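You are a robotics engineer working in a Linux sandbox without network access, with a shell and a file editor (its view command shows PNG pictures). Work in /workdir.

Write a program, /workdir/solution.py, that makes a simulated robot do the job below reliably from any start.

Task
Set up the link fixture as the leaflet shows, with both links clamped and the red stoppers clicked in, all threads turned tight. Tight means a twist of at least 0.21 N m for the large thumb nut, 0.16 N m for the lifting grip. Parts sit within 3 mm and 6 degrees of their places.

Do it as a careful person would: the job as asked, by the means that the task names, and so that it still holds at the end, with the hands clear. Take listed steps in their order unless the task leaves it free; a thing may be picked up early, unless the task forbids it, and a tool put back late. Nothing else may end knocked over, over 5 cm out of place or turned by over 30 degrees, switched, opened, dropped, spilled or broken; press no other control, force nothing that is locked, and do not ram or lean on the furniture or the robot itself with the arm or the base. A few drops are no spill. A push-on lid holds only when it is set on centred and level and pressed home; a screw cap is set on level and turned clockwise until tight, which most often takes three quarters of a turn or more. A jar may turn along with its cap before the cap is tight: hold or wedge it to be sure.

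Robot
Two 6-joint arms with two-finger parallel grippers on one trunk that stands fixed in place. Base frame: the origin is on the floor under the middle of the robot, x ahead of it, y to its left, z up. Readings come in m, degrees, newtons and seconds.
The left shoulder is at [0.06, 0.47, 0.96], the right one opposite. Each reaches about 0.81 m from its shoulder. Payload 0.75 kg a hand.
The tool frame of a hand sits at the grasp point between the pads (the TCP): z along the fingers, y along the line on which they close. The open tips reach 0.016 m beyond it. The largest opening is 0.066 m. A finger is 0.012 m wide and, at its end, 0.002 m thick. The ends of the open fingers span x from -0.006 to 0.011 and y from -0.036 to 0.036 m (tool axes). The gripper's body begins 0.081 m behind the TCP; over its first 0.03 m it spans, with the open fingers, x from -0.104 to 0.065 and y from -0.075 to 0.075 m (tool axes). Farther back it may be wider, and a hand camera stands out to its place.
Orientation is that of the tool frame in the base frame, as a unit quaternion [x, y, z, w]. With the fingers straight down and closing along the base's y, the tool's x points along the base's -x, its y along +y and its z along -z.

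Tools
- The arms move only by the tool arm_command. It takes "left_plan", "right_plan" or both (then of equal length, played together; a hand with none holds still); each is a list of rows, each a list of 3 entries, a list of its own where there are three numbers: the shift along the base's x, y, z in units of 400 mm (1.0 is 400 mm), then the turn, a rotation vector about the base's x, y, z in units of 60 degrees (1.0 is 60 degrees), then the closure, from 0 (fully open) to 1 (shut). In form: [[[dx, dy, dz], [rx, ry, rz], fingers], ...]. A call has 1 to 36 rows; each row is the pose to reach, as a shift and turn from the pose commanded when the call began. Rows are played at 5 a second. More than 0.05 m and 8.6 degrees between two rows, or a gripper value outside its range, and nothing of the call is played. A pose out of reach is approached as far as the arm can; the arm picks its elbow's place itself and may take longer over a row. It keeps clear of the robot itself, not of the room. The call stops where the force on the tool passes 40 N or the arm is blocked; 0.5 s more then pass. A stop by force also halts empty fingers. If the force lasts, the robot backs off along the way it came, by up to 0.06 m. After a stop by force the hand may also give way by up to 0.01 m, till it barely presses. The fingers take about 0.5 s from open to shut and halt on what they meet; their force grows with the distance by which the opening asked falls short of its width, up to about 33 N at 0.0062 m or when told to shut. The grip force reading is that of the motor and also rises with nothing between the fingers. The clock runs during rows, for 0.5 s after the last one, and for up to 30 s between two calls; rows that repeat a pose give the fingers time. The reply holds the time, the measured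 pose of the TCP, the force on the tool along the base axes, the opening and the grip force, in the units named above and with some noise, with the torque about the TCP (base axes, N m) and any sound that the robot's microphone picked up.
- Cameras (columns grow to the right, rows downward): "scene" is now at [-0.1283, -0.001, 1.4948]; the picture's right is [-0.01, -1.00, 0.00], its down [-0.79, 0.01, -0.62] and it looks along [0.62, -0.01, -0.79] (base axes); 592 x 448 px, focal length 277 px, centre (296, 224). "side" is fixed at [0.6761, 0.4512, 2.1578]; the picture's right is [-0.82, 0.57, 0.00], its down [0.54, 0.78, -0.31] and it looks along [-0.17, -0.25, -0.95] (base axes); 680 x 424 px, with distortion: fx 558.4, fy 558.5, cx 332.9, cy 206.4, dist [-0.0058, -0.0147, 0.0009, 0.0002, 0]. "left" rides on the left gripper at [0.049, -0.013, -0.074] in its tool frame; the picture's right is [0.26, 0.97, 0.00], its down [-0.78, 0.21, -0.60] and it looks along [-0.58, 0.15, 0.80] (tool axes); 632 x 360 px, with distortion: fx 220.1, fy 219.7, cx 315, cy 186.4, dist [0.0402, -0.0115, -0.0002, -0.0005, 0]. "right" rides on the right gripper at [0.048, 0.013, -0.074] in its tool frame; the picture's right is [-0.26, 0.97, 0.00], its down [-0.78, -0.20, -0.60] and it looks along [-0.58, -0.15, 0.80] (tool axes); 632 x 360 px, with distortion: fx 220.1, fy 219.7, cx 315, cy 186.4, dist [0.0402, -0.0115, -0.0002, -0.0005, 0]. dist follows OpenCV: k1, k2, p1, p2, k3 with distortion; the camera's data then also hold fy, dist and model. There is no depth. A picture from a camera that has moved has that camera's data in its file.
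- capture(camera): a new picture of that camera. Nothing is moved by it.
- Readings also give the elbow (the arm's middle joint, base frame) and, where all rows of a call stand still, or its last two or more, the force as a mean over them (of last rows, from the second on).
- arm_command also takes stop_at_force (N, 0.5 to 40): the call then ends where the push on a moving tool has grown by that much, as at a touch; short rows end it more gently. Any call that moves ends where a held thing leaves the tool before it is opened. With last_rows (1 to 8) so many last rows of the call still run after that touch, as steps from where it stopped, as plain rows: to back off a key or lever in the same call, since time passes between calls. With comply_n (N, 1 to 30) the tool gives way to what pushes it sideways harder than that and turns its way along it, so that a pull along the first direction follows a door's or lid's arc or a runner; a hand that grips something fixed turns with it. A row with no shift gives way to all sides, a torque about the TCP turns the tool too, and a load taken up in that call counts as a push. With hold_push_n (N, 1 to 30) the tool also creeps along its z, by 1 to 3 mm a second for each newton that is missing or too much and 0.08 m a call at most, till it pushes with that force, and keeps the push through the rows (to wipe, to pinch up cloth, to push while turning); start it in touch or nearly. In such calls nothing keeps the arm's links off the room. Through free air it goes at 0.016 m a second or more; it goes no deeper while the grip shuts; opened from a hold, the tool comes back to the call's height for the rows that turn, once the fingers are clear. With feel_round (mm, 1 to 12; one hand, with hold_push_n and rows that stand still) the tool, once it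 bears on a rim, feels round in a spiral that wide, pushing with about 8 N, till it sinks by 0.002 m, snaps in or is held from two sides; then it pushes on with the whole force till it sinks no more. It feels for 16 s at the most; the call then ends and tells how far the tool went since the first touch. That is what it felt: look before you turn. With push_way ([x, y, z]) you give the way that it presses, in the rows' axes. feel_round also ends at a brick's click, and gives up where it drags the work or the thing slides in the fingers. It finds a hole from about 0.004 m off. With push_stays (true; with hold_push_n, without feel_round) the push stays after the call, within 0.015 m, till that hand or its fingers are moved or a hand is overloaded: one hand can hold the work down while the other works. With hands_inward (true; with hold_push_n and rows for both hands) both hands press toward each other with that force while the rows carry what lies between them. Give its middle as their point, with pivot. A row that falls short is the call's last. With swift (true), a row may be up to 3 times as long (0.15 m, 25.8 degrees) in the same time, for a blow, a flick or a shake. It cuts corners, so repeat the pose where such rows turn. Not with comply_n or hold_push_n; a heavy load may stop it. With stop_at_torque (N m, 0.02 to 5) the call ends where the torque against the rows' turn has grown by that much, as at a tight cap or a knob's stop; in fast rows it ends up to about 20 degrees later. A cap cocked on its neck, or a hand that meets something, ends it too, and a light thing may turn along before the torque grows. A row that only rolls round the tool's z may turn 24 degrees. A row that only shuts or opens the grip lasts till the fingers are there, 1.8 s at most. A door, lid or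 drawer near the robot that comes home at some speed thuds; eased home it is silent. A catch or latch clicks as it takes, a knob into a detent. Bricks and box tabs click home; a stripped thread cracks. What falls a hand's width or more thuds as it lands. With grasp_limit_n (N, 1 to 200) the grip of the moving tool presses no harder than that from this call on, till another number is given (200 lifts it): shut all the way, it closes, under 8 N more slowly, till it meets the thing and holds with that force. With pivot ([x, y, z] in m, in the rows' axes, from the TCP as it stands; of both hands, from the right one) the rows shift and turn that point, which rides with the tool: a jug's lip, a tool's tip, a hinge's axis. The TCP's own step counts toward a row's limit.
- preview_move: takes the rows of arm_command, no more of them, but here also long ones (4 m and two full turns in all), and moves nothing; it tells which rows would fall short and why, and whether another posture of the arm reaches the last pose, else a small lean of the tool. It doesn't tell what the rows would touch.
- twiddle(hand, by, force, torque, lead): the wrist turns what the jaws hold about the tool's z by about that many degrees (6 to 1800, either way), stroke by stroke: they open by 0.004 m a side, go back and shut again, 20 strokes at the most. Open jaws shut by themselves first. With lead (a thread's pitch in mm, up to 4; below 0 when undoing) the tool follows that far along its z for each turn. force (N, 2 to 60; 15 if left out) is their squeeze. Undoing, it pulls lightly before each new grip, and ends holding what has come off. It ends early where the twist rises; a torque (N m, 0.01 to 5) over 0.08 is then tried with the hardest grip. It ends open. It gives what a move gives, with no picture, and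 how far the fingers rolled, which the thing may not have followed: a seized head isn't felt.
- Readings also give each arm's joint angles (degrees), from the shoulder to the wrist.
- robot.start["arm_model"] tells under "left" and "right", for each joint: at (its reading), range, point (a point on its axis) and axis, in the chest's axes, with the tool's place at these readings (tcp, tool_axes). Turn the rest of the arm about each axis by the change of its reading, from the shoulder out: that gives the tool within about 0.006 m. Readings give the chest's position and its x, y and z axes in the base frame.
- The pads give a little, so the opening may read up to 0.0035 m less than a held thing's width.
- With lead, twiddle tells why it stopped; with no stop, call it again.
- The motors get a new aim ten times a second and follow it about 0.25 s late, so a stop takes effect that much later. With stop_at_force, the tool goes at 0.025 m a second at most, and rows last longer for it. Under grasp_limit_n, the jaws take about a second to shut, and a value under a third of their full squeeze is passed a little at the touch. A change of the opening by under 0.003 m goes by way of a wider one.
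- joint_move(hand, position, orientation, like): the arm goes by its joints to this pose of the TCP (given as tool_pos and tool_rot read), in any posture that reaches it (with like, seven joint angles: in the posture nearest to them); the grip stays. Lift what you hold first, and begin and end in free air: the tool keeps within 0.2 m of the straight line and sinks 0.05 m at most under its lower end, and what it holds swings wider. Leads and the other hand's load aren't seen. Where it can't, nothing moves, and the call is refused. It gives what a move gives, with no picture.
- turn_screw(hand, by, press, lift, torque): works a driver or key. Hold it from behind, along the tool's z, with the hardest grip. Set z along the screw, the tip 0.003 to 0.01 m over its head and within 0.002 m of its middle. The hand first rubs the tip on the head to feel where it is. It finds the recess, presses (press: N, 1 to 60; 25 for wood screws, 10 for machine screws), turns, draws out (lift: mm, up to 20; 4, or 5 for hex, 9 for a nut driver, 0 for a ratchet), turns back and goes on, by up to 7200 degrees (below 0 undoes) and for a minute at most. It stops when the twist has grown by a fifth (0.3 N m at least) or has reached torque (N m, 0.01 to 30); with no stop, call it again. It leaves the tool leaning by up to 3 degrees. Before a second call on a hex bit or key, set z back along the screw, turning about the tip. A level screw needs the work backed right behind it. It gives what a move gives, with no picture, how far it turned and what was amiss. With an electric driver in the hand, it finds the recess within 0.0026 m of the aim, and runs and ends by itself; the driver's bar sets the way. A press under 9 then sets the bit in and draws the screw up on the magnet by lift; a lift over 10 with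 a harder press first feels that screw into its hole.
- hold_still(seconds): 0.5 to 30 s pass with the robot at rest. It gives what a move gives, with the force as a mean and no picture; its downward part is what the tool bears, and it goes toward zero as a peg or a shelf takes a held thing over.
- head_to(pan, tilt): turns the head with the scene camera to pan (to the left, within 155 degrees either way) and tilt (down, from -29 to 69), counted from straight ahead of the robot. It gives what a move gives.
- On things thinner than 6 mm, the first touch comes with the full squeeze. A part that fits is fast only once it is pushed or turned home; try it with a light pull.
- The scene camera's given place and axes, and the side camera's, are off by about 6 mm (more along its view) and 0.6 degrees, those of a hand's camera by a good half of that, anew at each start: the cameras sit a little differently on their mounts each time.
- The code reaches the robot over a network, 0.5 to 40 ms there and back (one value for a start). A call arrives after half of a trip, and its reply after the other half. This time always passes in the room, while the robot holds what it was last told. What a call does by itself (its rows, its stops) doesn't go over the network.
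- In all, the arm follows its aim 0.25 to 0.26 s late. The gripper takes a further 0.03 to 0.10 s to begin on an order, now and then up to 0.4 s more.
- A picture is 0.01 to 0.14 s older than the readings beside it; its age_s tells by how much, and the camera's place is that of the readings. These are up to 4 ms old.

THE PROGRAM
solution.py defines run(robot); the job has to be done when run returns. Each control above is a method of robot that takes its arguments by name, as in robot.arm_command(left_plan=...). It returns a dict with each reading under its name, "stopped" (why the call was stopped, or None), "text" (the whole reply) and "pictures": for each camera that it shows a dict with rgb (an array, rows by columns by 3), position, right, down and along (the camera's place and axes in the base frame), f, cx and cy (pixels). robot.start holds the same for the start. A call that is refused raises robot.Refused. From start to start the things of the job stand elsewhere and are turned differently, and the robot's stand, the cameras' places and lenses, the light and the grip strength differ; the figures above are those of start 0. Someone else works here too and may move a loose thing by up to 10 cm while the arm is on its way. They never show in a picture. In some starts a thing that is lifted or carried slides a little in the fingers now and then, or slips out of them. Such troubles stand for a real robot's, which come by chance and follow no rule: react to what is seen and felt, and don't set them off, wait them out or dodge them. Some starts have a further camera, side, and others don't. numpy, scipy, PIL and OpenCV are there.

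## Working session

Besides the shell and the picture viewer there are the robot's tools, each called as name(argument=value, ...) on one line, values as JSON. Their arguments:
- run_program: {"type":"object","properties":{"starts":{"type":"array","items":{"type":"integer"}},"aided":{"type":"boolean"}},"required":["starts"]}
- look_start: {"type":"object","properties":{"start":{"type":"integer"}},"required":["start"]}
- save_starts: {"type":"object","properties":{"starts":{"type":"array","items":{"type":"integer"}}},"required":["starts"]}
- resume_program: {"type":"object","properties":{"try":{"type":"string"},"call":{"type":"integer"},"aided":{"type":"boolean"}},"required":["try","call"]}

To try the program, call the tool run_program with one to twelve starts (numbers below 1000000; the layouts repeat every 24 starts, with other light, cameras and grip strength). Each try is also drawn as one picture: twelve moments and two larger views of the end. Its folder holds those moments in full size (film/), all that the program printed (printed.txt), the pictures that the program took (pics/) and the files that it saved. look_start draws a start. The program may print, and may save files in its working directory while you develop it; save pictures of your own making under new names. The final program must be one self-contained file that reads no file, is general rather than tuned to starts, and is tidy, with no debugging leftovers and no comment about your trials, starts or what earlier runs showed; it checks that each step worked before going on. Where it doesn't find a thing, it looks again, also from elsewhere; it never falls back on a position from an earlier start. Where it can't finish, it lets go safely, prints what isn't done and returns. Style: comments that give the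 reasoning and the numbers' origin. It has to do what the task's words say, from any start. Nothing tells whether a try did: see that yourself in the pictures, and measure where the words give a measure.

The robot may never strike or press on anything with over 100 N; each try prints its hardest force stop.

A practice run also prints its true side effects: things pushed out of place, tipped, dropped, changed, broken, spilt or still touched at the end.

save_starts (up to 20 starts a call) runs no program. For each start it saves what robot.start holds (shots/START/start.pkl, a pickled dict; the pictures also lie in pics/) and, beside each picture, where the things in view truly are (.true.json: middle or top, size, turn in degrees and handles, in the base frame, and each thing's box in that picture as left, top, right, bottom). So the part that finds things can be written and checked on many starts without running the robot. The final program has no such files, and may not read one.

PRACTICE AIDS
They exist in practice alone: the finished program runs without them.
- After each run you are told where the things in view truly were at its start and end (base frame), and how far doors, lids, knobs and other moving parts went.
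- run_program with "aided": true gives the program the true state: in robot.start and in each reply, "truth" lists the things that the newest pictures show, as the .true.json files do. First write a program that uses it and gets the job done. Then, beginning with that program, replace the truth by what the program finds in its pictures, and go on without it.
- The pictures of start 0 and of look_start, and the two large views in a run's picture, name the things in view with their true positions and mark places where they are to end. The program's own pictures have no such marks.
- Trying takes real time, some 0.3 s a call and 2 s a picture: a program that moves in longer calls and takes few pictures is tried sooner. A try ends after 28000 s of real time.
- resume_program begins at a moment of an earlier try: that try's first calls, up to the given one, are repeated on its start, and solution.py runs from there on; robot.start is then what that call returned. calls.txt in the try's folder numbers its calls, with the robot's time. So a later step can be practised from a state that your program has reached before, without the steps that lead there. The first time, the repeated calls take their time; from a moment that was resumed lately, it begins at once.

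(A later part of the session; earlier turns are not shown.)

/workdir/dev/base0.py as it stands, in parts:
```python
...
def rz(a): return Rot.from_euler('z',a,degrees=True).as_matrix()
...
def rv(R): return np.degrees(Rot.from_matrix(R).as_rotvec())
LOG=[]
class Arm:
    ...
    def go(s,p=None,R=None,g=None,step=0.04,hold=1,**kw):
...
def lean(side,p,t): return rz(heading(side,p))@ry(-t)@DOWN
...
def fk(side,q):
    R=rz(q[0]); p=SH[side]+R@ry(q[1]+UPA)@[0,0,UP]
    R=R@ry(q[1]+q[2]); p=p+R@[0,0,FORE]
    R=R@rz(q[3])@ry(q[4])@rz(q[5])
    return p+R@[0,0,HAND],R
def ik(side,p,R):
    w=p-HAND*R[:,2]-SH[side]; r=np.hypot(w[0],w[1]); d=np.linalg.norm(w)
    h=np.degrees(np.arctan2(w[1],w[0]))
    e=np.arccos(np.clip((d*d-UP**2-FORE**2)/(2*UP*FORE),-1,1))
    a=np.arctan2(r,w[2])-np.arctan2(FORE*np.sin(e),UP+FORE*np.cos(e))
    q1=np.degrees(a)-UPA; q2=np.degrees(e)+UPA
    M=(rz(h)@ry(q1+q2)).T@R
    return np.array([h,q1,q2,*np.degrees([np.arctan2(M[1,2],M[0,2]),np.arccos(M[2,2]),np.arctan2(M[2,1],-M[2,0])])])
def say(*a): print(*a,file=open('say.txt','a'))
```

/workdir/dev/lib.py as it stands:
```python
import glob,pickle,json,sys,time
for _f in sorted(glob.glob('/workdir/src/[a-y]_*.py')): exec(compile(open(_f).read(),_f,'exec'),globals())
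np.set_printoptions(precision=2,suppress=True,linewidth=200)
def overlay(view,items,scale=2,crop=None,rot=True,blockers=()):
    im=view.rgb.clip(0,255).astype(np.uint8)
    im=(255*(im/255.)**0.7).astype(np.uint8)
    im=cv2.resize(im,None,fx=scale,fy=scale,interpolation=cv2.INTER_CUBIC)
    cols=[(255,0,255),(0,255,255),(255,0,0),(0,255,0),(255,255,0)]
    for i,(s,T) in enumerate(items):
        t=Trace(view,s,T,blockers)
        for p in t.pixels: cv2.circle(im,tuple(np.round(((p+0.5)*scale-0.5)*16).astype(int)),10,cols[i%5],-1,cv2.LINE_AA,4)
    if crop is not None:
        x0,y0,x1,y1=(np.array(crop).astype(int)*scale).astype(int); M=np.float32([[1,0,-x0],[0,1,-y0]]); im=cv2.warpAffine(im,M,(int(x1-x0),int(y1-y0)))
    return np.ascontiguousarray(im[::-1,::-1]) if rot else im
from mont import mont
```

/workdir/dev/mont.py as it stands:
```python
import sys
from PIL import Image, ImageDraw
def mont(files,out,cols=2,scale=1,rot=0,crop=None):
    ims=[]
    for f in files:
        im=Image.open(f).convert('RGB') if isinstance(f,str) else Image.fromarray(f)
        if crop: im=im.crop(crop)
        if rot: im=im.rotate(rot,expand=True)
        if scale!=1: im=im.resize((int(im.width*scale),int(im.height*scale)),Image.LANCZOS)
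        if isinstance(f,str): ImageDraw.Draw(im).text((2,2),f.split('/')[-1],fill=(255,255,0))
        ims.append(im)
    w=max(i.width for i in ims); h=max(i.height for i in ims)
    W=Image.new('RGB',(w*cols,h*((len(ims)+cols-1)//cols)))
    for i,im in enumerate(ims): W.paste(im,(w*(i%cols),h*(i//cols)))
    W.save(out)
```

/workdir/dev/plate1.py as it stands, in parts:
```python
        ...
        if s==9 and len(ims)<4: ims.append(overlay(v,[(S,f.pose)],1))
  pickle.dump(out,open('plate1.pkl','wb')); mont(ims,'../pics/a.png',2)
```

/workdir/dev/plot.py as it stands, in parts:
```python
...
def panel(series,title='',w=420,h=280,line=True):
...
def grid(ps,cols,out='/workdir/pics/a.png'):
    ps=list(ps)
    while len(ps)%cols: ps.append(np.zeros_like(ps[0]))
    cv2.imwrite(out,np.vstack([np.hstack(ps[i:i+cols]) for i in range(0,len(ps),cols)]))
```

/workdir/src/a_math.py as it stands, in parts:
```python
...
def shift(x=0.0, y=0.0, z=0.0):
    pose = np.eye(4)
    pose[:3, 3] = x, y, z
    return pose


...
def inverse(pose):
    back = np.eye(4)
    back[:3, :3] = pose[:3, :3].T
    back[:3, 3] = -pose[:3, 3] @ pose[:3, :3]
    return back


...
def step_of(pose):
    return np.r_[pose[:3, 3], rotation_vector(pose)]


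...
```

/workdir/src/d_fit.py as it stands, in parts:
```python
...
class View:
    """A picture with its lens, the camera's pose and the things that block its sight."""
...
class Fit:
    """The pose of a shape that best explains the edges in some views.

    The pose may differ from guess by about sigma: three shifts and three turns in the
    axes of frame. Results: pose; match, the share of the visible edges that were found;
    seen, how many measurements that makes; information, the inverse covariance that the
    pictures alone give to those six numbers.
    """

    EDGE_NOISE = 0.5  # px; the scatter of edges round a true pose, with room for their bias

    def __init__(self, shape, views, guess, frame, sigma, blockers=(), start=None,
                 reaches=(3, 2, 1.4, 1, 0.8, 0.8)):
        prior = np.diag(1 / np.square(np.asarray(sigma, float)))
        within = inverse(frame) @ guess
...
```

View /workdir/pics/a.png

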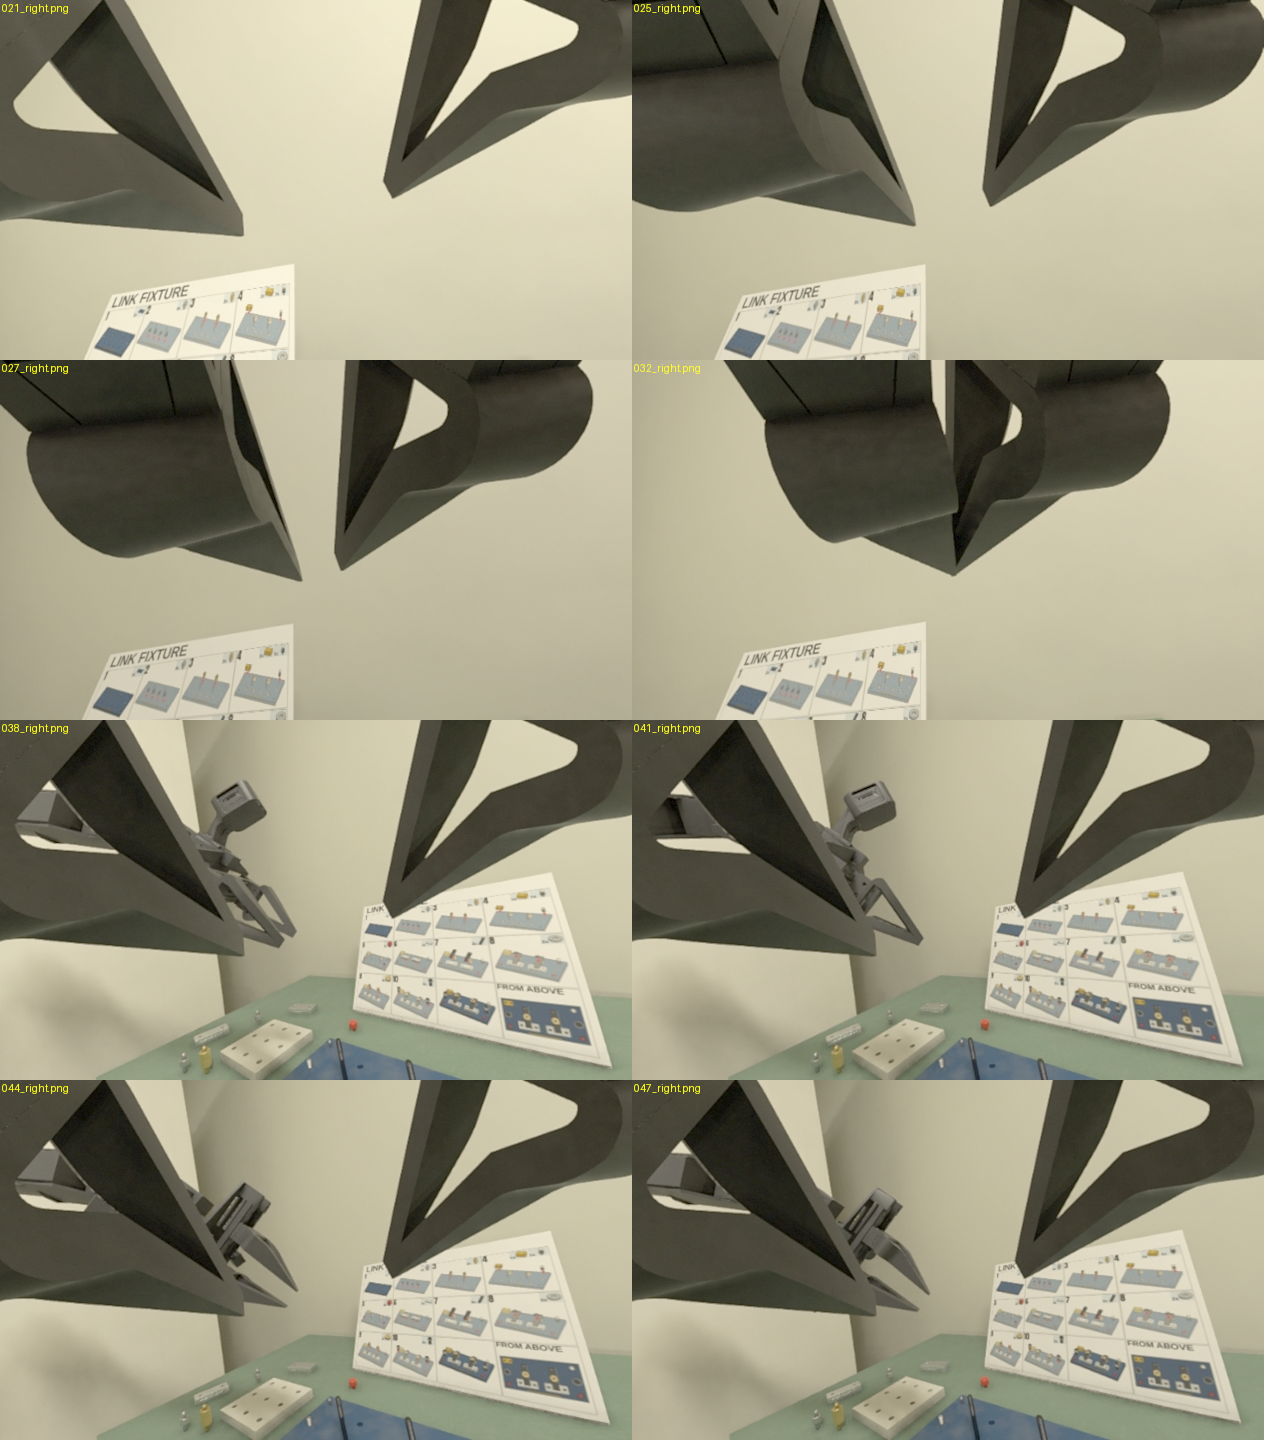

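```bash
cd /workdir; sed -n '17,24p' runs/006_start0/say.txt | tr -s ' ' | cut -c1-330; sed -n '22,24p' runs/006_start5/say.txt | tr -s ' '| cut -c1-330; python3 -c "
import pickle
for s in (0,5):
  L=pickle.load(open(f'runs/006_start{s}/log.pkl','rb'))
  base=set(L[0]['r'])
  for i,l in enumerate(L):
    if 'side' in l:
        x={k:v for k,v in l['r'].items() if k not in base and 'allow' not in k}
        if x or l['r']['stopped']: print(s,i,x,l['r']['stopped'])
"
```

```text
left t 29.6 cmd [0.45 0.03 1. ] err [-1.8 1.8 -1.9] [ 0.1 0.67 -0.49] F [-3.6, 3.9, -0.3] q [48.2, 19.6, 0.0, 86.3, 1.7, 29.6, -1.7] gap 0.0658 None {} []
right t 32.6 cmd [ 0.36 -0.1 1. ] err [-0.6 -2.7 10.6] [-0.13 0.82 0.78] F [0.5, -1.1, 0.0] q [50.1, -3.2, 0.0, 123.3, 72.4, 1.8, -72.8] gap 0.0658 None {} []
left t 33.8 cmd [0.45 0.03 1. ] err [-1.6 2.4 -3.5] [-0.19 0.45 -0.42] F [-2.4, 4.5, -0.6] q [52.8, 20.6, 0.0, 85.1, -24.0, 33.5, 34.3] gap 0.02 None {} []
left t 37.1 cmd [0.45 0.03 1. ] err [-1.6 1. -6.8] [ 1.41 1.72 -0.59] F [-1.6, 1.9, 0.3] q [48.2, 20.6, 0.0, 84.8, 1.5, 31.8, -91.5] gap 0.02 None {} []
left t 42.5 cmd [0.45 0.03 1. ] err [ -0.2 2.4 -11.7] [1.4 0.52 0.69] F [-2.7, 2.3, -2.3] q [48.6, 20.6, 0.0, 86.2, -1.8, 29.7, 91.7] gap 0.02 None {} []
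left t 45.7 cmd [0.41 0.47 1. ] err [-2.2 -3.5 -4.8] [-0.92 1.15 -0.11] F [0.2, 0.1, -2.7] q [0.1, -0.1, 0.0, 102.6, 0.9, 78.6, -0.2] gap 0.02 None {} []
right t 46.6 cmd [ 0.41 -0.47 1. ] err [-51.4 366.4 6.7] [ 27.31 -54.25 46.22] F [1.0, 1.4, -0.5] q [50.1, -3.1, 0.0, 123.7, 71.3, 1.8, -71.1] gap 0.0658 None {} []
right t 47.9 cmd [ 0.7 -0.35 0.9 ] err [-339.5 244.5 105. ] [ 18.5 -28.94 39.38] F [-2.8, -2.1, -0.6] q [49.6, -2.9, 0.0, 123.7, 73.0, 2.2, -73.3] gap 0.0128 None {} []
left t 45.5 cmd [0.41 0.47 1. ] err [-2.3 -1.1 -6.5] [-1.26 1.6 0. ] F [-0.3, -0.7, -3.0] q [-0.5, 0.3, 0.0, 102.5, 1.3, 78.9, -0.8] gap 0.0194 None {} []
right t 49.2 cmd [ 0.41 -0.47 1. ] err [-2. 0.5 8.9] [0.34 0.8 0.34] F [-2.5, 0.1, -1.1] q [-0.1, -0.7, 0.0, 100.7, 0.4, 80.9, -0.6] gap 0.0658 None {} []
right t 51.7 cmd [ 0.7 -0.35 0.9 ] err [-3.3 -2.5 3.3] [-0.13 1.22 0.08] F [-7.2, -0.9, -0.1] q [10.4, 49.8, 0.0, 44.4, 0.3, 62.0, -0.4] gap 0.0133 None {} []
0 1 {'left_mean force': [-2.0, 0.16, 0.08], 'right_mean force': [-1.15, -2.3, -1.53]} None
0 3 {'left_mean force': [-2.19, 0.41, -0.39], 'right_mean force': [-0.77, -1.94, -1.63]} None
0 5 {'left_mean force': [-2.69, 0.56, -0.37], 'right_mean force': [-1.05, -1.48, -1.1]} None
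0 7 {'left_mean force': [-1.32, 0.02, 0.32], 'right_mean force': [-0.87, -1.59, -0.96]} None
0 9 {'left_mean force': [-1.2, 0.08, -0.25], 'right_mean force': [-0.67, -1.35, -0.92]} None
0 11 {'left_mean force': [-1.6, 0.1, 0.02], 'right_mean force': [-0.37, -1.08, -0.77]} None
0 13 {'left_mean force': [-1.44, 0.43, 0.15], 'right_mean force': [-0.55, -1.19, -0.9]} None
0 16 {'left_mean force': [-1.04, 0.32, 0.21], 'right_mean force': [-0.2, 0.22, 1.47]} None
0 18 {'left_mean force': [-0.98, 0.47, 0.26], 'right_mean force': [-0.3, -0.06, 1.45]} None
0 20 {'left_mean force': [-1.1, 0.34, 0.13], 'right_mean force': [-1.07, -0.13, 0.75]} None
0 22 {'left_mean force': [-0.9, 0.49, 0.28], 'right_mean force': [-0.94, 0.06, 0.13]} None
0 24 {'left_mean force': [-1.02, 0.72, 0.04], 'right_mean force': [-1.43, 0.1, 0.24]} None
0 26 {'left_mean force': [-1.07, 0.69, 0.15], 'right_mean force': [-2.03, -0.19, -0.17]} None
0 28 {'left_mean force': [-0.51, 0.31, 0.26], 'right_mean force': [-1.25, -0.45, 0.31]} None
0 41 {'right hand out of reach, approached as far as the arm can': "row 1 (row 1: the arm can't take that pose from this posture; short by 0.036 m and 7.0 degrees)"} None
0 42 {'right hand out of reach, approached as far as the arm can': "row 1 (row 1: the arm can't take that pose from this posture; short by 0.032 m and 3.0 degrees)"} None
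0 43 {'right hand out of reach, approached as far as the arm can': "row 1 (row 1: the arm can't take that pose from this posture; short by 0.031 m and 0.0 degrees)"} None
0 44 {'left_mean force': [0.38, -0.19, -1.14], 'right_mean force': [-2.35, -1.8, 0.27]} None
0 45 {'left_mean force': [0.47, -0.08, -1.05], 'right_mean force': [-2.58, -1.75, 0.18]} None
0 46 {'left_mean force': [0.61, -0.33, -0.62], 'right_mean force': [-2.37, -1.63, 0.17]} None
0 47 {'left_mean force': [0.27, -0.26, -1.01], 'right_mean force': [-2.3, -1.78, 0.48]} None
0 48 {'left_mean force': [0.41, -0.07, -0.74], 'right_mean force': [-2.43, -1.73, -0.04]} None
0 49 {'left_mean force': [0.98, -0.31, -0.95], 'right_mean force': [-1.69, -1.06, 0.3]} None
0 50 {'left_mean force': [0.47, -0.39, -0.7], 'right_mean force': [-1.15, -0.95, 0.76]} None
0 51 {'left_mean force': [0.75, 0.0, -1.0], 'right_mean force': [-1.29, -0.67, 0.25]} None
0 52 {'left_mean force': [0.55, -0.1, -0.79], 'right_mean force': [-1.18, -1.21, 0.45]} None
0 53 {'left_mean force': [0.6, -0.06, -0.5], 'right_mean force': [-1.32, -0.96, 0.42]} None
0 54 {'left_mean force': [0.81, 0.17, -0.65], 'right_mean force': [-0.94, -0.86, 0.3]} None
0 55 {'left_mean force': [0.71, -0.19, -0.64], 'right_mean force': [-0.99, -0.8, 0.14]} None
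0 56 {'left_mean force': [0.86, -0.09, -0.43], 'right_mean force': [-1.02, -0.84, 0.29]} None
0 57 {'left_mean force': [1.09, 0.0, -0.38], 'right_mean force': [-1.1, -0.82, 0.0]} None
0 58 {'left_mean force': [0.59, -0.22, -0.51], 'right_mean force': [-0.84, -0.85, 0.09]} None
0 59 {'left_mean force': [0.94, -0.22, -0.33], 'right_mean force': [-0.66, -0.76, 0.28]} None
0 60 {'left_mean force': [0.49, -0.15, -0.35], 'right_mean force': [-0.74, -0.67, 0.26]} None
0 61 {'left_mean force': [0.67, -0.1, -0.28], 'right_mean force': [-0.51, -0.64, 0.1]} None
0 62 {'left_mean force': [0.89, -0.05, -0.38], 'right_mean force': [-0.71, -0.4, 0.55]} None
0 63 {'left_mean force': [0.94, -0.05, -0.11], 'right_mean force': [-0.83, -0.57, -0.17]} None
0 74 {'left_mean force': [0.72, -0.05, 0.02], 'right_mean force': [-0.26, 0.52, 1.32]} None
0 76 {'left_mean force': [0.64, -0.02, -0.15], 'right_mean force': [-0.17, 0.46, 1.91]} None
0 77 {'left_mean force': [0.75, -0.1, 0.09], 'right_mean force': [0.57, 0.32, 1.7]} None
0 79 {'left_mean force': [0.46, -0.05, 0.02], 'right_mean force': [0.79, -0.24, 2.04]} None
0 80 {'left_mean force': [0.74, -0.03, -0.05], 'right_mean force': [0.58, 0.19, 1.81], 'right_still pressing with': 15, 'right hand out of reach, approached as far as the arm can': 'row 10 (row 10: joint 4, 6 at its end (1 is at the shoulder); short by 0.0 m and 0.0 degrees)'} None
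0 94 {'left_mean force': [0.15, -0.05, -0.07], 'right_mean force': [-0.76, -2.17, 2.14]} None
0 118 {'left_mean force': [0.19, 0.03, -0.04], 'right_mean force': [-0.16, -0.56, 1.56], 'right hand out of reach, approached as far as the arm can': 'row 6 (row 6: joint 4, 6 at its end (1 is at the shoulder); short by 0.0 m and 0.0 degrees)'} None
0 119 {'left_mean force': [0.09, -0.13, -0.2], 'right_mean force': [-0.08, -0.59, 1.22]} None
5 1 {'left_mean force': [0.39, -0.59, 1.8], 'right_mean force': [0.09, 0.25, 0.57]} None
5 3 {'left_mean force': [-1.09, 0.01, 0.55], 'right_mean force': [0.32, 0.32, 0.43]} None
5 5 {'left_mean force': [-1.05, 0.0, 0.4], 'right_mean force': [-0.12, 0.14, 0.31]} None
5 7 {'left_mean force': [-2.01, 0.04, -0.06], 'right_mean force': [-0.06, 0.2, 0.39]} None
5 9 {'left_mean force': [-0.21, 0.46, 1.18], 'right_mean force': [0.18, 0.12, 0.09]} None
5 11 {'left_mean force': [-0.47, 0.33, 0.47], 'right_mean force': [0.39, 0.03, 0.07]} None
5 13 {'left_mean force': [-0.73, 0.18, 0.08], 'right_mean force': [0.19, 0.12, -0.01]} None
5 16 {'left_mean force': [-1.1, -0.08, -0.15], 'right_mean force': [-2.31, -0.3, 0.17]} None
5 18 {'left_mean force': [0.07, -0.11, 0.64], 'right_mean force': [-2.33, -0.45, 0.09]} None
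5 20 {'left_mean force': [0.46, 0.07, 1.0], 'right_mean force': [-2.12, -0.08, 0.75]} None
5 22 {'left_mean force': [0.36, 0.13, 0.51], 'right_mean force': [-2.69, -0.26, -0.52]} None
5 24 {'left_mean force': [0.0, 0.09, 0.6], 'right_mean force': [-2.22, -0.88, -0.38]} None
5 26 {'left_mean force': [0.31, 0.19, 0.64], 'right_mean force': [-1.68, -0.28, 0.22]} None
5 28 {'left_mean force': [-0.32, 0.22, 0.73], 'right_mean force': [-1.18, -0.56, 0.3]} None
5 44 {'left_mean force': [0.72, -0.32, -1.38], 'right_mean force': [1.22, 0.28, 1.82]} None
5 45 {'left_mean force': [0.66, -0.01, -1.24], 'right_mean force': [0.98, -0.19, 1.33]} None
5 46 {'left_mean force': [1.08, 0.0, -0.79], 'right_mean force': [0.76, 0.02, 1.15]} None
5 47 {'left_mean force': [0.83, -0.24, -0.8], 'right_mean force': [0.99, 0.25, 1.64]} None
5 48 {'left_mean force': [0.86, -0.13, -0.96], 'right_mean force': [0.66, 0.1, 1.4]} None
5 49 {'left_mean force': [0.95, 0.07, -0.34], 'right_mean force': [0.23, 0.0, 0.92]} None
5 50 {'left_mean force': [0.99, -0.11, -0.9], 'right_mean force': [0.21, -0.2, 1.24]} None
5 51 {'left_mean force': [1.14, 0.14, -0.88], 'right_mean force': [-0.11, -0.04, 0.98]} None
5 52 {'left_mean force': [1.31, -0.1, -0.66], 'right_mean force': [-0.13, 0.03, 1.36]} None
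5 53 {'left_mean force': [0.94, -0.13, -0.74], 'right_mean force': [-0.27, 0.12, 1.41]} None
5 54 {'left_mean force': [1.06, 0.14, -0.92], 'right_mean force': [-0.27, -0.06, 0.84]} None
5 55 {'left_mean force': [1.11, -0.15, -0.68], 'right_mean force': [-0.49, -0.3, 0.7]} None
5 56 {'left_mean force': [1.19, -0.1, -0.38], 'right_mean force': [-0.79, -0.18, 0.98]} None
5 57 {'left_mean force': [1.11, -0.23, -0.53], 'right_mean force': [-0.95, -0.1, 0.78]} None
5 58 {'left_mean force': [1.15, -0.21, -0.39], 'right_mean force': [-1.1, -0.2, 0.77]} None
5 59 {'left_mean force': [1.11, 0.02, -0.14], 'right_mean force': [-1.03, -0.07, 0.91]} None
5 60 {'left_mean force': [1.12, 0.0, -0.3], 'right_mean force': [-1.19, -0.28, 0.74]} None
5 61 {'left_mean force': [0.99, -0.02, -0.3], 'right_mean force': [-1.49, -0.21, 0.77]} None
5 62 {'left_mean force': [0.81, -0.01, -0.53], 'right_mean force': [-1.22, -0.39, 0.62]} None
5 63 {'left_mean force': [1.11, 0.01, -0.16], 'right_mean force': [-1.11, -0.26, 0.95]} None
5 74 {'left_mean force': [0.74, -0.08, -0.26], 'right_mean force': [-3.3, -0.77, 4.43]} None
5 76 {'left_mean force': [0.86, -0.13, -0.22], 'right_mean force': [-11.18, -1.94, 9.38]} None
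5 77 {'left_mean force': [0.69, 0.05, -0.05], 'right_mean force': [-14.68, -2.96, 15.69]} None
5 79 {'left_mean force': [0.72, 0.06, -0.19], 'right_mean force': [-14.62, -3.09, 16.59]} None
5 80 {'left_mean force': [0.63, 0.09, -0.06], 'right_mean force': [-15.24, -3.02, 16.09], 'right_still pressing with': 15} None
5 92 {'stopped in row 14 (right hand)': "the force on the tool changed by as much as was asked; the commanded pose now lies on the row's line, as far along as the tool got"} stopped in row 14 (right hand): the force on the tool changed by as much as was asked; the commanded pose now lies on the row's line, as far along as the tool got
5 94 {'left_mean force': [-0.49, -0.01, -0.27], 'right_mean force': [1.83, 0.39, 0.46]} None
5 118 {'left_mean force': [0.05, 0.03, -0.07], 'right_mean force': [0.97, 0.26, 8.25], 'the right tool went since the first touch': [-0.0061, -0.0008, -0.0001]} None
5 119 {'left_mean force': [0.01, 0.19, 0.29], 'right_mean force': [-2.61, 2.34, 12.2]} None
```

```bash
cd /workdir/dev; python3 -c "
from base0 import *
L=pickle.load(open('../runs/006_start5/log.pkl','rb'))
np.set_printoptions(precision=2,suppress=True)
for i,l in enumerate(L):
    if 'side' in l and (i>62 or i in (43,53)):
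        r=l['r']; p=np.array(r['right_tool_pos']); q=ik('right',p,Rot.from_quat(r['right_tool_rot']).as_matrix())
        print(i,round(l['cp'][2]*1000),*(p*1000-[700,-350,0]).round(1),'|',*r['right_force'],'|',*q[[1,2,4]].round(1))
"
```

```text
43 790 -1.1 -0.9 798.8 | 1.2 -0.5 0.9 | 56.5 52.0 47.1
53 790 -2.3 -1.0 795.5 | -1.0 -0.8 2.0 | 56.7 52.1 47.2
63 790 -3.6 -0.6 792.0 | -0.6 -0.4 1.2 | 57.0 52.2 47.1
64 788 -3.5 -0.6 791.9 | -2.9 -1.2 0.5 | 57.0 52.1 47.2
65 786 -2.5 -0.6 791.8 | 1.2 -0.4 0.8 | 57.0 52.2 46.7
66 784 -2.1 -0.5 791.8 | 1.2 0.5 0.4 | 57.0 52.4 46.4
67 782 -2.8 -0.8 789.2 | -0.3 -1.0 1.1 | 57.2 52.4 46.4
68 780 -2.1 -0.7 787.8 | -0.6 -0.2 1.3 | 57.3 52.5 45.9
69 778 -2.3 -0.4 785.5 | -0.8 0.3 2.1 | 57.6 52.4 45.9
70 776 -2.5 -0.8 782.8 | 0.0 0.9 1.4 | 57.8 52.5 45.5
71 774 -2.5 -0.7 781.0 | -0.1 0.3 0.2 | 58.0 52.5 45.4
72 772 -2.4 -0.5 779.2 | -0.1 -0.4 2.4 | 58.2 52.5 45.2
73 770 -2.6 -0.8 777.2 | 0.5 -0.2 1.4 | 58.3 52.6 44.9
74 770 -2.2 -0.7 758.4 | -12.2 -2.1 9.3 | 60.4 52.4 43.0
76 770 -2.1 -0.7 758.4 | -11.3 -0.9 9.9 | 60.3 52.5 42.8
77 770 -0.7 -0.4 758.2 | -14.0 -2.8 14.9 | 60.5 52.4 42.4
79 770 -0.6 -0.4 758.2 | -15.3 -4.1 17.6 | 60.5 52.3 42.5
80 770 -0.4 -0.3 758.3 | -15.6 -3.9 15.1 | 60.4 52.4 42.3
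82 775 -0.4 -0.3 758.3 | -12.2 -2.0 13.9 | 60.5 52.2 42.5
83 780 -0.4 -0.3 758.4 | -6.9 -0.9 12.5 | 60.5 52.2 42.5
84 785 -0.6 -0.3 758.5 | -0.1 -0.1 7.6 | 60.5 52.3 42.5
85 790 -0.8 -0.3 758.7 | 6.3 1.9 4.9 | 60.5 52.2 42.7
86 795 -2.4 -0.6 758.5 | 9.8 2.4 2.7 | 60.4 52.3 43.2
87 800 -4.4 -0.8 758.9 | 8.5 2.6 2.0 | 60.2 52.4 43.9
88 805 -6.1 -1.3 758.5 | 7.8 1.2 0.2 | 60.2 52.3 44.5
89 810 -8.0 -1.7 758.6 | 8.5 0.2 -1.1 | 60.2 52.2 45.4
90 815 -10.1 -2.1 758.6 | 4.9 0.2 -2.4 | 60.0 52.3 46.0
91 820 -10.7 -2.1 762.1 | 5.1 1.2 -3.2 | 59.6 52.5 46.4
92 750 -3.8 -1.1 758.7 | 7.0 1.5 1.4 | 60.2 52.5 43.5
94 750 -4.8 -1.3 758.7 | 2.5 0.6 1.1 | 60.3 52.2 44.2
95 746 -4.8 -1.3 758.7 | -1.3 -1.0 0.6 | 60.3 52.2 44.2
96 742 -4.3 -0.9 759.0 | -1.8 -0.5 1.8 | 60.1 52.6 43.7
97 738 -3.5 -0.9 758.6 | -2.5 -1.3 3.5 | 60.3 52.3 43.6
98 734 -2.9 -0.8 758.7 | -7.2 -1.8 7.2 | 60.3 52.4 43.3
99 730 -2.4 -0.7 758.6 | -9.8 -2.0 12.3 | 60.3 52.5 43.0
100 726 -2.1 -0.5 758.3 | -17.5 -4.0 15.3 | 60.3 52.5 42.8
101 722 -0.8 -0.2 758.4 | -16.6 -2.8 17.5 | 60.4 52.4 42.5
102 718 -0.5 -0.2 758.2 | -21.7 -4.7 20.8 | 60.4 52.4 42.3
104 723 -0.4 -0.2 758.1 | -16.7 -2.9 18.8 | 60.5 52.4 42.3
105 728 -0.4 -0.2 758.1 | -11.9 -2.5 17.9 | 60.5 52.4 42.3
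106 733 -0.5 -0.2 758.3 | -4.7 -1.2 13.0 | 60.4 52.4 42.3
107 738 -0.7 -0.2 758.6 | -1.8 0.2 6.9 | 60.4 52.4 42.5
108 743 -0.9 -0.2 758.7 | 4.5 0.8 5.7 | 60.5 52.2 42.7
109 748 -2.0 -0.6 758.8 | 8.8 1.9 3.3 | 60.5 52.1 43.4
110 753 -4.0 -0.9 758.6 | 6.6 1.8 1.1 | 60.3 52.2 44.0
111 758 -5.9 -1.2 758.5 | 7.2 1.0 0.2 | 60.3 52.2 44.6
112 763 -7.5 -1.5 758.6 | 6.6 1.3 0.3 | 60.2 52.1 45.3
113 768 -9.4 -1.8 758.6 | 6.4 1.5 -2.0 | 60.1 52.1 46.0
114 773 -10.0 -1.5 761.8 | 6.6 1.0 -2.0 | 59.8 52.1 46.6
115 778 -10.1 -1.4 767.6 | 5.9 1.7 -1.5 | 59.2 52.2 47.1
116 783 -10.0 -1.6 771.7 | 4.2 1.2 -2.1 | 58.8 52.1 47.5
117 788 -11.6 -1.7 774.9 | 2.5 1.2 -2.0 | 58.4 52.2 48.4
118 788 -8.3 -1.3 758.7 | -2.1 1.3 13.0 | 58.1 57.3 39.3
119 788 -8.4 -1.4 758.7 | -1.7 2.5 11.1 | 58.1 57.3 39.3
120 888 -18.6 -9.4 814.9 | 0.4 -0.5 -1.8 | 52.5 55.7 50.7
```

```bash
cd /workdir/dev; cat > dyn2.py <<'E'
from base0 import *
from plot import *
from scipy.optimize import least_squares
np.set_printoptions(precision=3,suppress=True,linewidth=200)
def jac(side,q):
    p,R=fk(side,q); J=[]
    for j in range(6):
        d=np.zeros(6); d[j]=0.01; p2,R2=fk(side,q+d); J.append(np.r_[(p2-p)/np.radians(0.01),rv(R2@R.T)/0.01])
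    return np.array(J).T
S=[[] for _ in range(12)]
for s in (5,9,17):
  L=pickle.load(open(f'../runs/005_start{s}/log.pkl','rb'))
  for side in ('left','right'):
    M=[l for l in L if l.get('side')==side]
    qm=np.array([ik(side,np.array(l['r'][side+'_tool_pos']),Rot.from_quat(l['r'][side+'_tool_rot']).as_matrix()) for l in M])
    Js=[jac(side,q) for q in qm]
    tau=np.array([J.T@np.r_[l['r'][side+'_force'],l['r'][side+'_torque']] for J,l in zip(Js,M)])
    G=np.array([-J[2] for J in Js])
    def err(x): return qm-np.array([ik(side,l['cp']+x[:3]/1000,l['cR']@Rot.from_rotvec(x[3:6],degrees=True).as_matrix()) for l in M])
    def f(x): return ((err(x)-tau*x[6:12]-G*[0,x[12],x[13],x[14],x[14],0])/[.1,.1,.2,.3,.3,.3]).ravel()
    r=least_squares(f,np.zeros(15)); x=r.x
    print(s,side,'off',x[:6],'deg/Nm',x[6:12],'sag',x[12:],'res',r.fun.reshape(-1,6).std(0)*[.1,.1,.2,.3,.3,.3])
    e=err(x)-G*[0,x[12],x[13],x[14],x[14],0]; dq=np.diff(qm,axis=0)
    for j in range(6):
        S[j].append((tau[:,j],e[:,j])); S[6+j].append((dq[:23,j],e[1:24,j]))
grid([panel(S[j],f'joint {j%6} '+('err vs tau' if j<6 else 'err vs move'),400,230,line=False) for j in range(12)],3)
E
python3 dyn2.py
```

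```text
5 left off [-0.96   1.4    0.595  0.856  0.151 -0.03 ] deg/Nm [ 0.038 -0.216  0.136  1.089  0.231  3.671] sag [ 1.374  1.474 -3.415] res [0.164 0.782 0.327 0.27  0.316 0.261]
5 right off [-1.019 -0.713 10.326 -0.976 -0.254 -0.044] deg/Nm [-0.029 -0.093  0.218  0.822  0.17   2.985] sag [ 1.932  1.152 -8.804] res [0.141 0.762 0.286 0.199 0.351 0.261]
9 left off [-1.776  2.227  3.007  0.675  0.226  0.024] deg/Nm [-0.016 -0.107  0.148  1.006  0.215  4.645] sag [ 2.193 -0.031 -6.194] res [0.166 0.799 0.424 0.337 0.346 0.305]
9 right off [-1.428 -1.127 12.067 -1.174 -0.56  -0.035] deg/Nm [ 0.078 -0.29   0.204  0.965  0.159  4.141] sag [ 1.942  1.501 -5.137] res [0.149 0.732 0.34  0.17  0.352 0.235]
17 left off [-2.125  1.886  1.073  0.805  0.225  0.009] deg/Nm [ 0.179 -0.257  0.139 -0.121  0.193  1.514] sag [ 2.02   0.005 -1.601] res [0.163 0.824 0.352 0.332 0.255 0.28 ]
17 right off [-0.659 -0.789 11.166 -1.008 -0.594 -0.099] deg/Nm [ 0.12  -0.12   0.208  0.869  0.184  3.17 ] sag [ 1.809  1.348 -6.441] res [0.156 0.733 0.256 0.231 0.32  0.275]
```

View /workdir/pics/a.png

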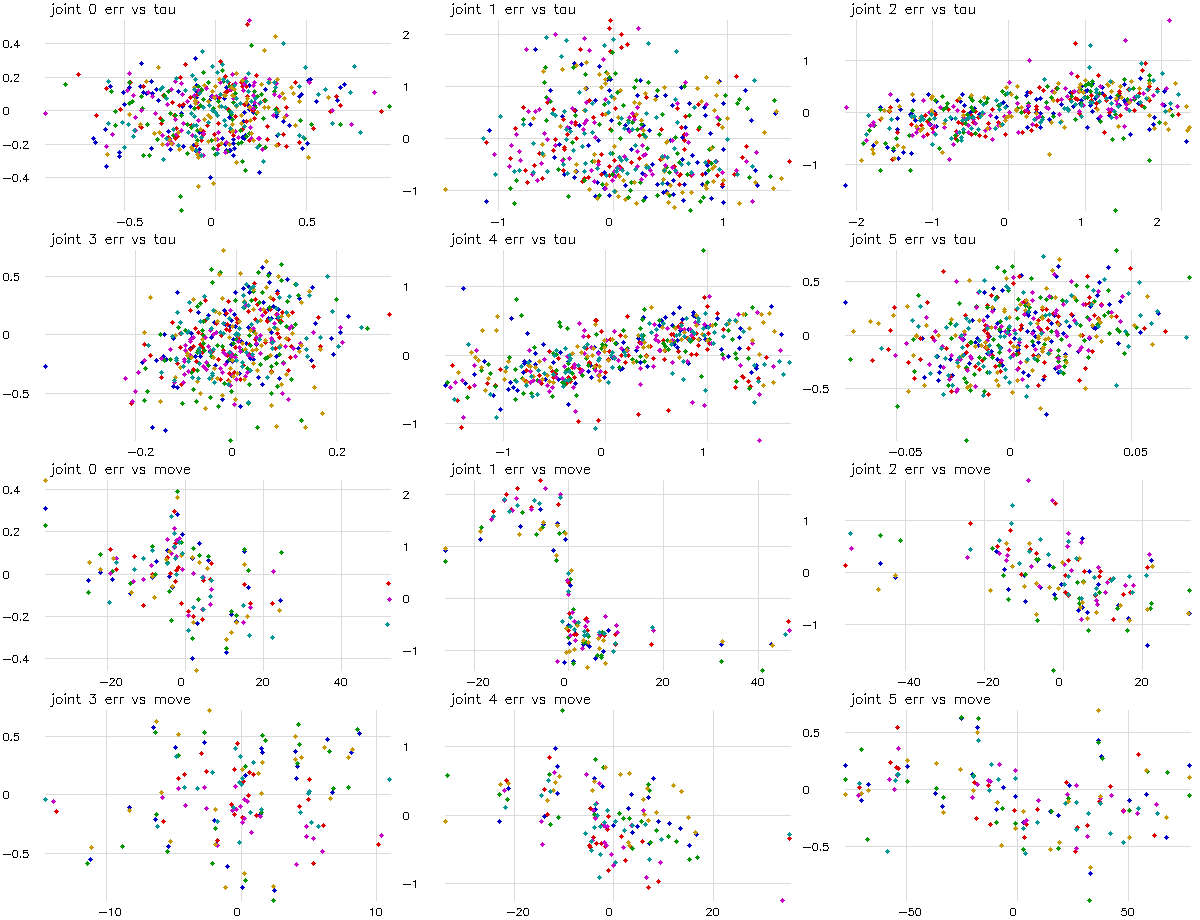

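```bash
cd /workdir; cat dev/base0.py > solution.py; cat >> solution.py <<'E'
def run(robot):
    t0=time.time()
    rng=np.random.default_rng(1)
    first=abs(robot.start['left_tool_pos'][0]-0.3328)<0.002
    A=Arm(robot,'right')
    def jm(p,RR):
        A.r=robot.joint_move(hand='right',position=list(p),orientation=list(Rot.from_matrix(RR).as_quat())); A.cp=p; A.cR=RR
        LOG.append(dict(side=A.side,cp=p,cR=RR,g=A.g,r=A.r)); say(A.r['text'])
    p=np.array([0.70,-0.47,0.92]); RR=lean('right',p,28); jm(p,RR)
    A.go(p-[0,0,0.06],g=0.8)
    q0=ik('right',A.cp,A.cR); q=q0.copy()
    if first:
      for i in range(260):
        j=rng.choice([0,0,1,1,1,2,2,3,4,4,5]); d=np.exp(rng.uniform(np.log(0.03),np.log(3)))*rng.choice([-1,1])
        if abs(q[j]+d-q0[j])>3.2: d=-d
        q[j]+=d; A.go(*fk('right',q),hold=int(rng.integers(0,2)))
    else:
      p0=A.cp.copy()
      for amp in (0.05,0.2,0.5,1,2):
        for i in range(14): A.go(A.cp+[0,amp/1000,0],hold=0)
      for amp in (0.02,0.1,0.3,1):
        for i in range(10): A.go(A.cp+[0,-1/1000,0],rz(amp*(-1)**i)@A.cR,hold=0)
      for i in range(12): A.go(A.cp+[0,-1/1000,0],step=0.0002,hold=0)
      for tilt,x in ((28,0.7),(8,0.62)):
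        p=np.array([x,-0.53,0.84]); A.go(p,lean('right',p,tilt))
        A.go(p-[0,0,0.07]); p=p-[0,0,0.105]; A.go(p,step=0.005); RR=A.cR
        for i in range(40): A.go(p+rng.uniform(-1,1,3)*0.007-[0.003,0,0],Rot.from_rotvec(rng.uniform(-1,1,3),degrees=True).as_matrix()@RR,hold=2)
        A.go(p+[0,0,0.1])
    pickle.dump(LOG,open('log.pkl','wb')); print('wall',t0,time.time()-t0)
E
```

```text
(no output)
```

run_program(starts=[0,9])

```text
start 0: the program ran to its end; ended at 220 s after 262 calls; force stops 0; side effects: none; picture: runs/007_start0/film.png
truly, at the start (base frame, m): locating pin middle [0.348, 0.277, 0.758], turned -37.0 degrees; locating pin middle [0.63, 0.438, 0.758], turned -116.0 degrees; locating pin middle [0.441, 0.415, 0.758], turned 56.0 degrees; locating pin middle [0.437, 0.166, 0.758], turned 56.0 degrees; heel post middle [0.464, 0.362, 0.766], turned 22.0 degrees; heel post middle [0.388, 0.092, 0.766], turned 90.0 degrees; datum ball pin middle [0.352, 0.038, 0.765], turned -39.0 degrees; setting block middle [0.442, -0.359, 0.752], turned 158.0 degrees; milled link middle [0.532, 0.508, 0.748], turned -14.0 degrees; fixture strap middle [0.361, -0.051, 0.746], turned 23.0 degrees; thick washer middle [0.389, -0.19, 0.758], turned -89.0 degrees; milled link middle [0.73, 0.36, 0.748], turned -77.0 degrees; fixture strap middle [0.597, -0.308, 0.746], turned 161.0 degrees; thick washer middle [0.39, -0.246, 0.758], turned -89.0 degrees; chip stopper middle [0.706, 0.166, 0.749], turned 132.0 degrees; chip stopper middle [0.442, -0.054, 0.749], turned -8.0 degrees
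truly, at the end (base frame, m): locating pin middle [0.348, 0.277, 0.758], turned -37.0 degrees; locating pin middle [0.63, 0.438, 0.758], turned -116.0 degrees; locating pin middle [0.441, 0.415, 0.758], turned 56.0 degrees; locating pin middle [0.437, 0.166, 0.758], turned 56.0 degrees; heel post middle [0.464, 0.362, 0.766], turned 22.0 degrees; heel post middle [0.388, 0.092, 0.766], turned 90.0 degrees; datum ball pin middle [0.352, 0.038, 0.765], turned -39.0 degrees; setting block middle [0.442, -0.359, 0.752], turned 158.0 degrees; milled link middle [0.532, 0.508, 0.748], turned -14.0 degrees; fixture strap middle [0.361, -0.051, 0.746], turned 23.0 degrees; thick washer middle [0.389, -0.19, 0.758], turned -89.0 degrees; milled link middle [0.73, 0.36, 0.748], turned -77.0 degrees; fixture strap middle [0.597, -0.308, 0.746], turned 161.0 degrees; thick washer middle [0.39, -0.246, 0.758], turned -89.0 degrees; chip stopper middle [0.706, 0.166, 0.749], turned 132.0 degrees; chip stopper middle [0.442, -0.054, 0.749], turned -8.0 degrees
wall 1797941370.608458 202.97388863563538

start 9: the program ran to its end; ended at 207 s after 212 calls; force stops 1, the hardest at 40 N; side effects: none; picture: runs/007_start9/film.png
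truly, at the start (base frame, m): locating pin middle [0.7, 0.301, 0.758], turned -3.0 degrees; locating pin middle [0.4, 0.102, 0.758], turned 80.0 degrees; locating pin middle [0.429, 0.258, 0.758], turned -17.0 degrees; locating pin middle [0.549, 0.475, 0.758], turned -159.0 degrees; heel post middle [0.625, 0.202, 0.766], turned -4.0 degrees; heel post middle [0.43, 0.178, 0.766], turned -42.0 degrees; datum ball pin middle [0.491, 0.425, 0.765], turned -90.0 degrees; setting block middle [0.569, -0.402, 0.752], turned 180.0 degrees; milled link middle [0.362, 0.376, 0.748], turned 96.0 degrees; fixture strap middle [0.611, -0.205, 0.746], turned 50.0 degrees; thick washer middle [0.391, -0.093, 0.758], turned -64.0 degrees; milled link middle [0.441, 0.35, 0.748], turned 61.0 degrees; fixture strap middle [0.626, -0.32, 0.746], turned 115.0 degrees; thick washer middle [0.415, -0.143, 0.758], turned -64.0 degrees; chip stopper middle [0.71, 0.386, 0.749], turned 34.0 degrees; chip stopper middle [0.658, -0.054, 0.749], turned 38.0 degrees
truly, at the end (base frame, m): locating pin middle [0.7, 0.301, 0.758], turned -3.0 degrees; locating pin middle [0.4, 0.102, 0.758], turned 80.0 degrees; locating pin middle [0.429, 0.258, 0.758], turned -17.0 degrees; locating pin middle [0.549, 0.475, 0.758], turned -159.0 degrees; heel post middle [0.625, 0.202, 0.766], turned -4.0 degrees; heel post middle [0.43, 0.178, 0.766], turned -42.0 degrees; datum ball pin middle [0.491, 0.425, 0.765], turned -90.0 degrees; setting block middle [0.569, -0.402, 0.752], turned 180.0 degrees; milled link middle [0.362, 0.376, 0.748], turned 96.0 degrees; fixture strap middle [0.611, -0.205, 0.746], turned 50.0 degrees; thick washer middle [0.391, -0.093, 0.758], turned -64.0 degrees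; milled link middle [0.441, 0.35, 0.748], turned 61.0 degrees; fixture strap middle [0.626, -0.32, 0.746], turned 115.0 degrees; thick washer middle [0.415, -0.143, 0.758], turned -64.0 degrees; chip stopper middle [0.71, 0.386, 0.749], turned 34.0 degrees; chip stopper middle [0.658, -0.054, 0.749], turned 38.0 degrees
wall 1797941370.3843412 188.16067957878113
```

```bash
cd /workdir/dev; cat > dyn3.py <<'E'
from base0 import *
from plot import *
from scipy.optimize import least_squares
np.set_printoptions(precision=3,suppress=True,linewidth=200)
def jac(side,q):
    p,R=fk(side,q); J=[]
    for j in range(6):
        d=np.zeros(6); d[j]=0.01; p2,R2=fk(side,q+d); J.append(np.r_[(p2-p)/np.radians(0.01),rv(R2@R.T)/0.01])
    return np.array(J).T
side='right'
def load(s):
    M=pickle.load(open(f'../runs/007_start{s}/log.pkl','rb'))
    P=np.array([l['r'][side+'_tool_pos'] for l in M])
    qm=np.array([ik(side,p,Rot.from_quat(l['r'][side+'_tool_rot']).as_matrix()) for p,l in zip(P,M)])
    qc=np.array([ik(side,l['cp'],l['cR']) for l in M])
    tau=np.array([jac(side,q).T@np.r_[l['r'].get(side+'_mean force',l['r'][side+'_force']),l['r'][side+'_torque']] for q,l in zip(qm,M)])
    return M,P,qm,qc,tau
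if __name__=='__main__':
  M,P,qm,qc,tau=load(0)
  ps=[panel([(np.diff(qm[2:,j]),(qm-qc)[3:,j])],f'j{j} err vs actual move',400,230,line=False) for j in range(6)]
  M,P,qm,qc,tau=load(9)
  C=np.array([l['cp'] for l in M]); n=np.arange(2,124)
  ps+=[panel([(n,(P-C)[n,k]*1000)],'xyz'[k],400,230) for k in range(3)]
  a=np.arange(127,167); b=np.arange(171,211)
  ps+=[panel([(tau[k,j],(qm-qc)[k,j]) for k in (a,b)],f'j{j} err vs tau',400,230,line=False) for j in range(6)]
  grid(ps,3)
E
python3 dyn3.py; head -3 ../runs/007_start0/say.txt
```

```text
time_s: 1.9
left_tool_pos: [0.333, 0.2538, 1.0594]
left_tool_rot: [0.0, 1.0, 0.004, -0.003]
```

View /workdir/pics/a.png

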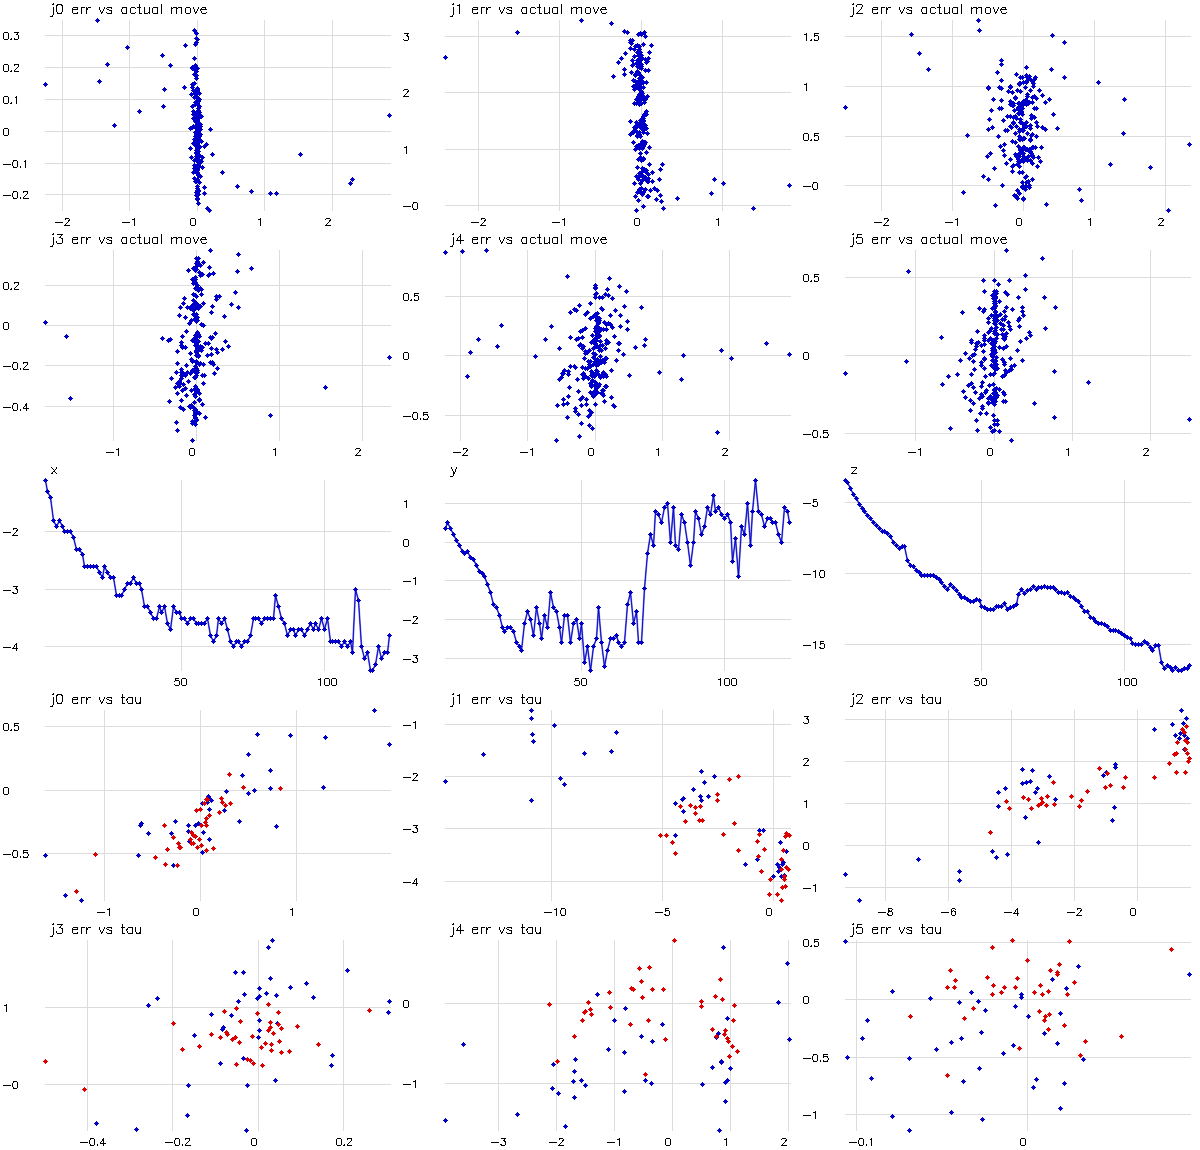

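```bash
cd /workdir/dev; cat > fing0.py <<'E'
from lib import *
L=pickle.load(open('../runs/006_start0/log.pkl','rb'))
P=[(l['r']['pictures']['right'],L[i-1]['r']) for i,l in enumerate(L) if l.get('cap')=='right']
ims=[]
for k in (0,2):
    im=(255*(P[k][0]['rgb']/255.).clip(0,0.3)**0.7/0.3**0.7).astype(np.uint8)
    im=cv2.resize(im[100:],None,fx=2.2,fy=2.2,interpolation=cv2.INTER_CUBIC)
    for x in range(0,632,50): cv2.line(im,(int((x+.5)*2.2),0),(int((x+.5)*2.2),8),(255,0,0)); cv2.putText(im,str(x),(int(x*2.2),20),0,0.4,(255,0,0))
    ims.append(im)
mont(ims,'../pics/a.png',1)
for side in ('left','right'):
  Ts=[]
  for i,l in enumerate(L):
    if l.get('cap')==side and 'side' in L[i-1]:
        r=L[i-1]['r']; T=shift(*np.array(r[side+'_tool_pos'])*1000); T[:3,:3]=Rotation.from_quat(r[side+'_tool_rot']).as_matrix()
        Ts.append(inverse(T)@View(l['r']['pictures'][side]).pose)
  np.set_printoptions(precision=4); print(np.mean(Ts,0)[:3],np.std(Ts,0)[:3,3], step_of(np.mean(Ts,0)))
E
python3 fing0.py
```

```text
[[  0.2571  -0.7758  -0.5763  47.5098]
 [  0.9664   0.2061   0.1537 -13.1489]
 [ -0.0005  -0.5964   0.8027 -72.9788]] [0.1065 0.219  0.1485] [ 47.5098 -13.1489 -72.9788 -31.1679 -23.9217  72.3869]
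[[ -0.2554  -0.7763  -0.5764  48.618 ]
 [  0.9668  -0.2052  -0.152   12.4572]
 [ -0.0002  -0.5961   0.8029 -73.6129]] [0.1778 0.2381 0.2283] [ 48.618   12.4572 -73.6129 -25.6703 -33.3085 100.773 ]
```

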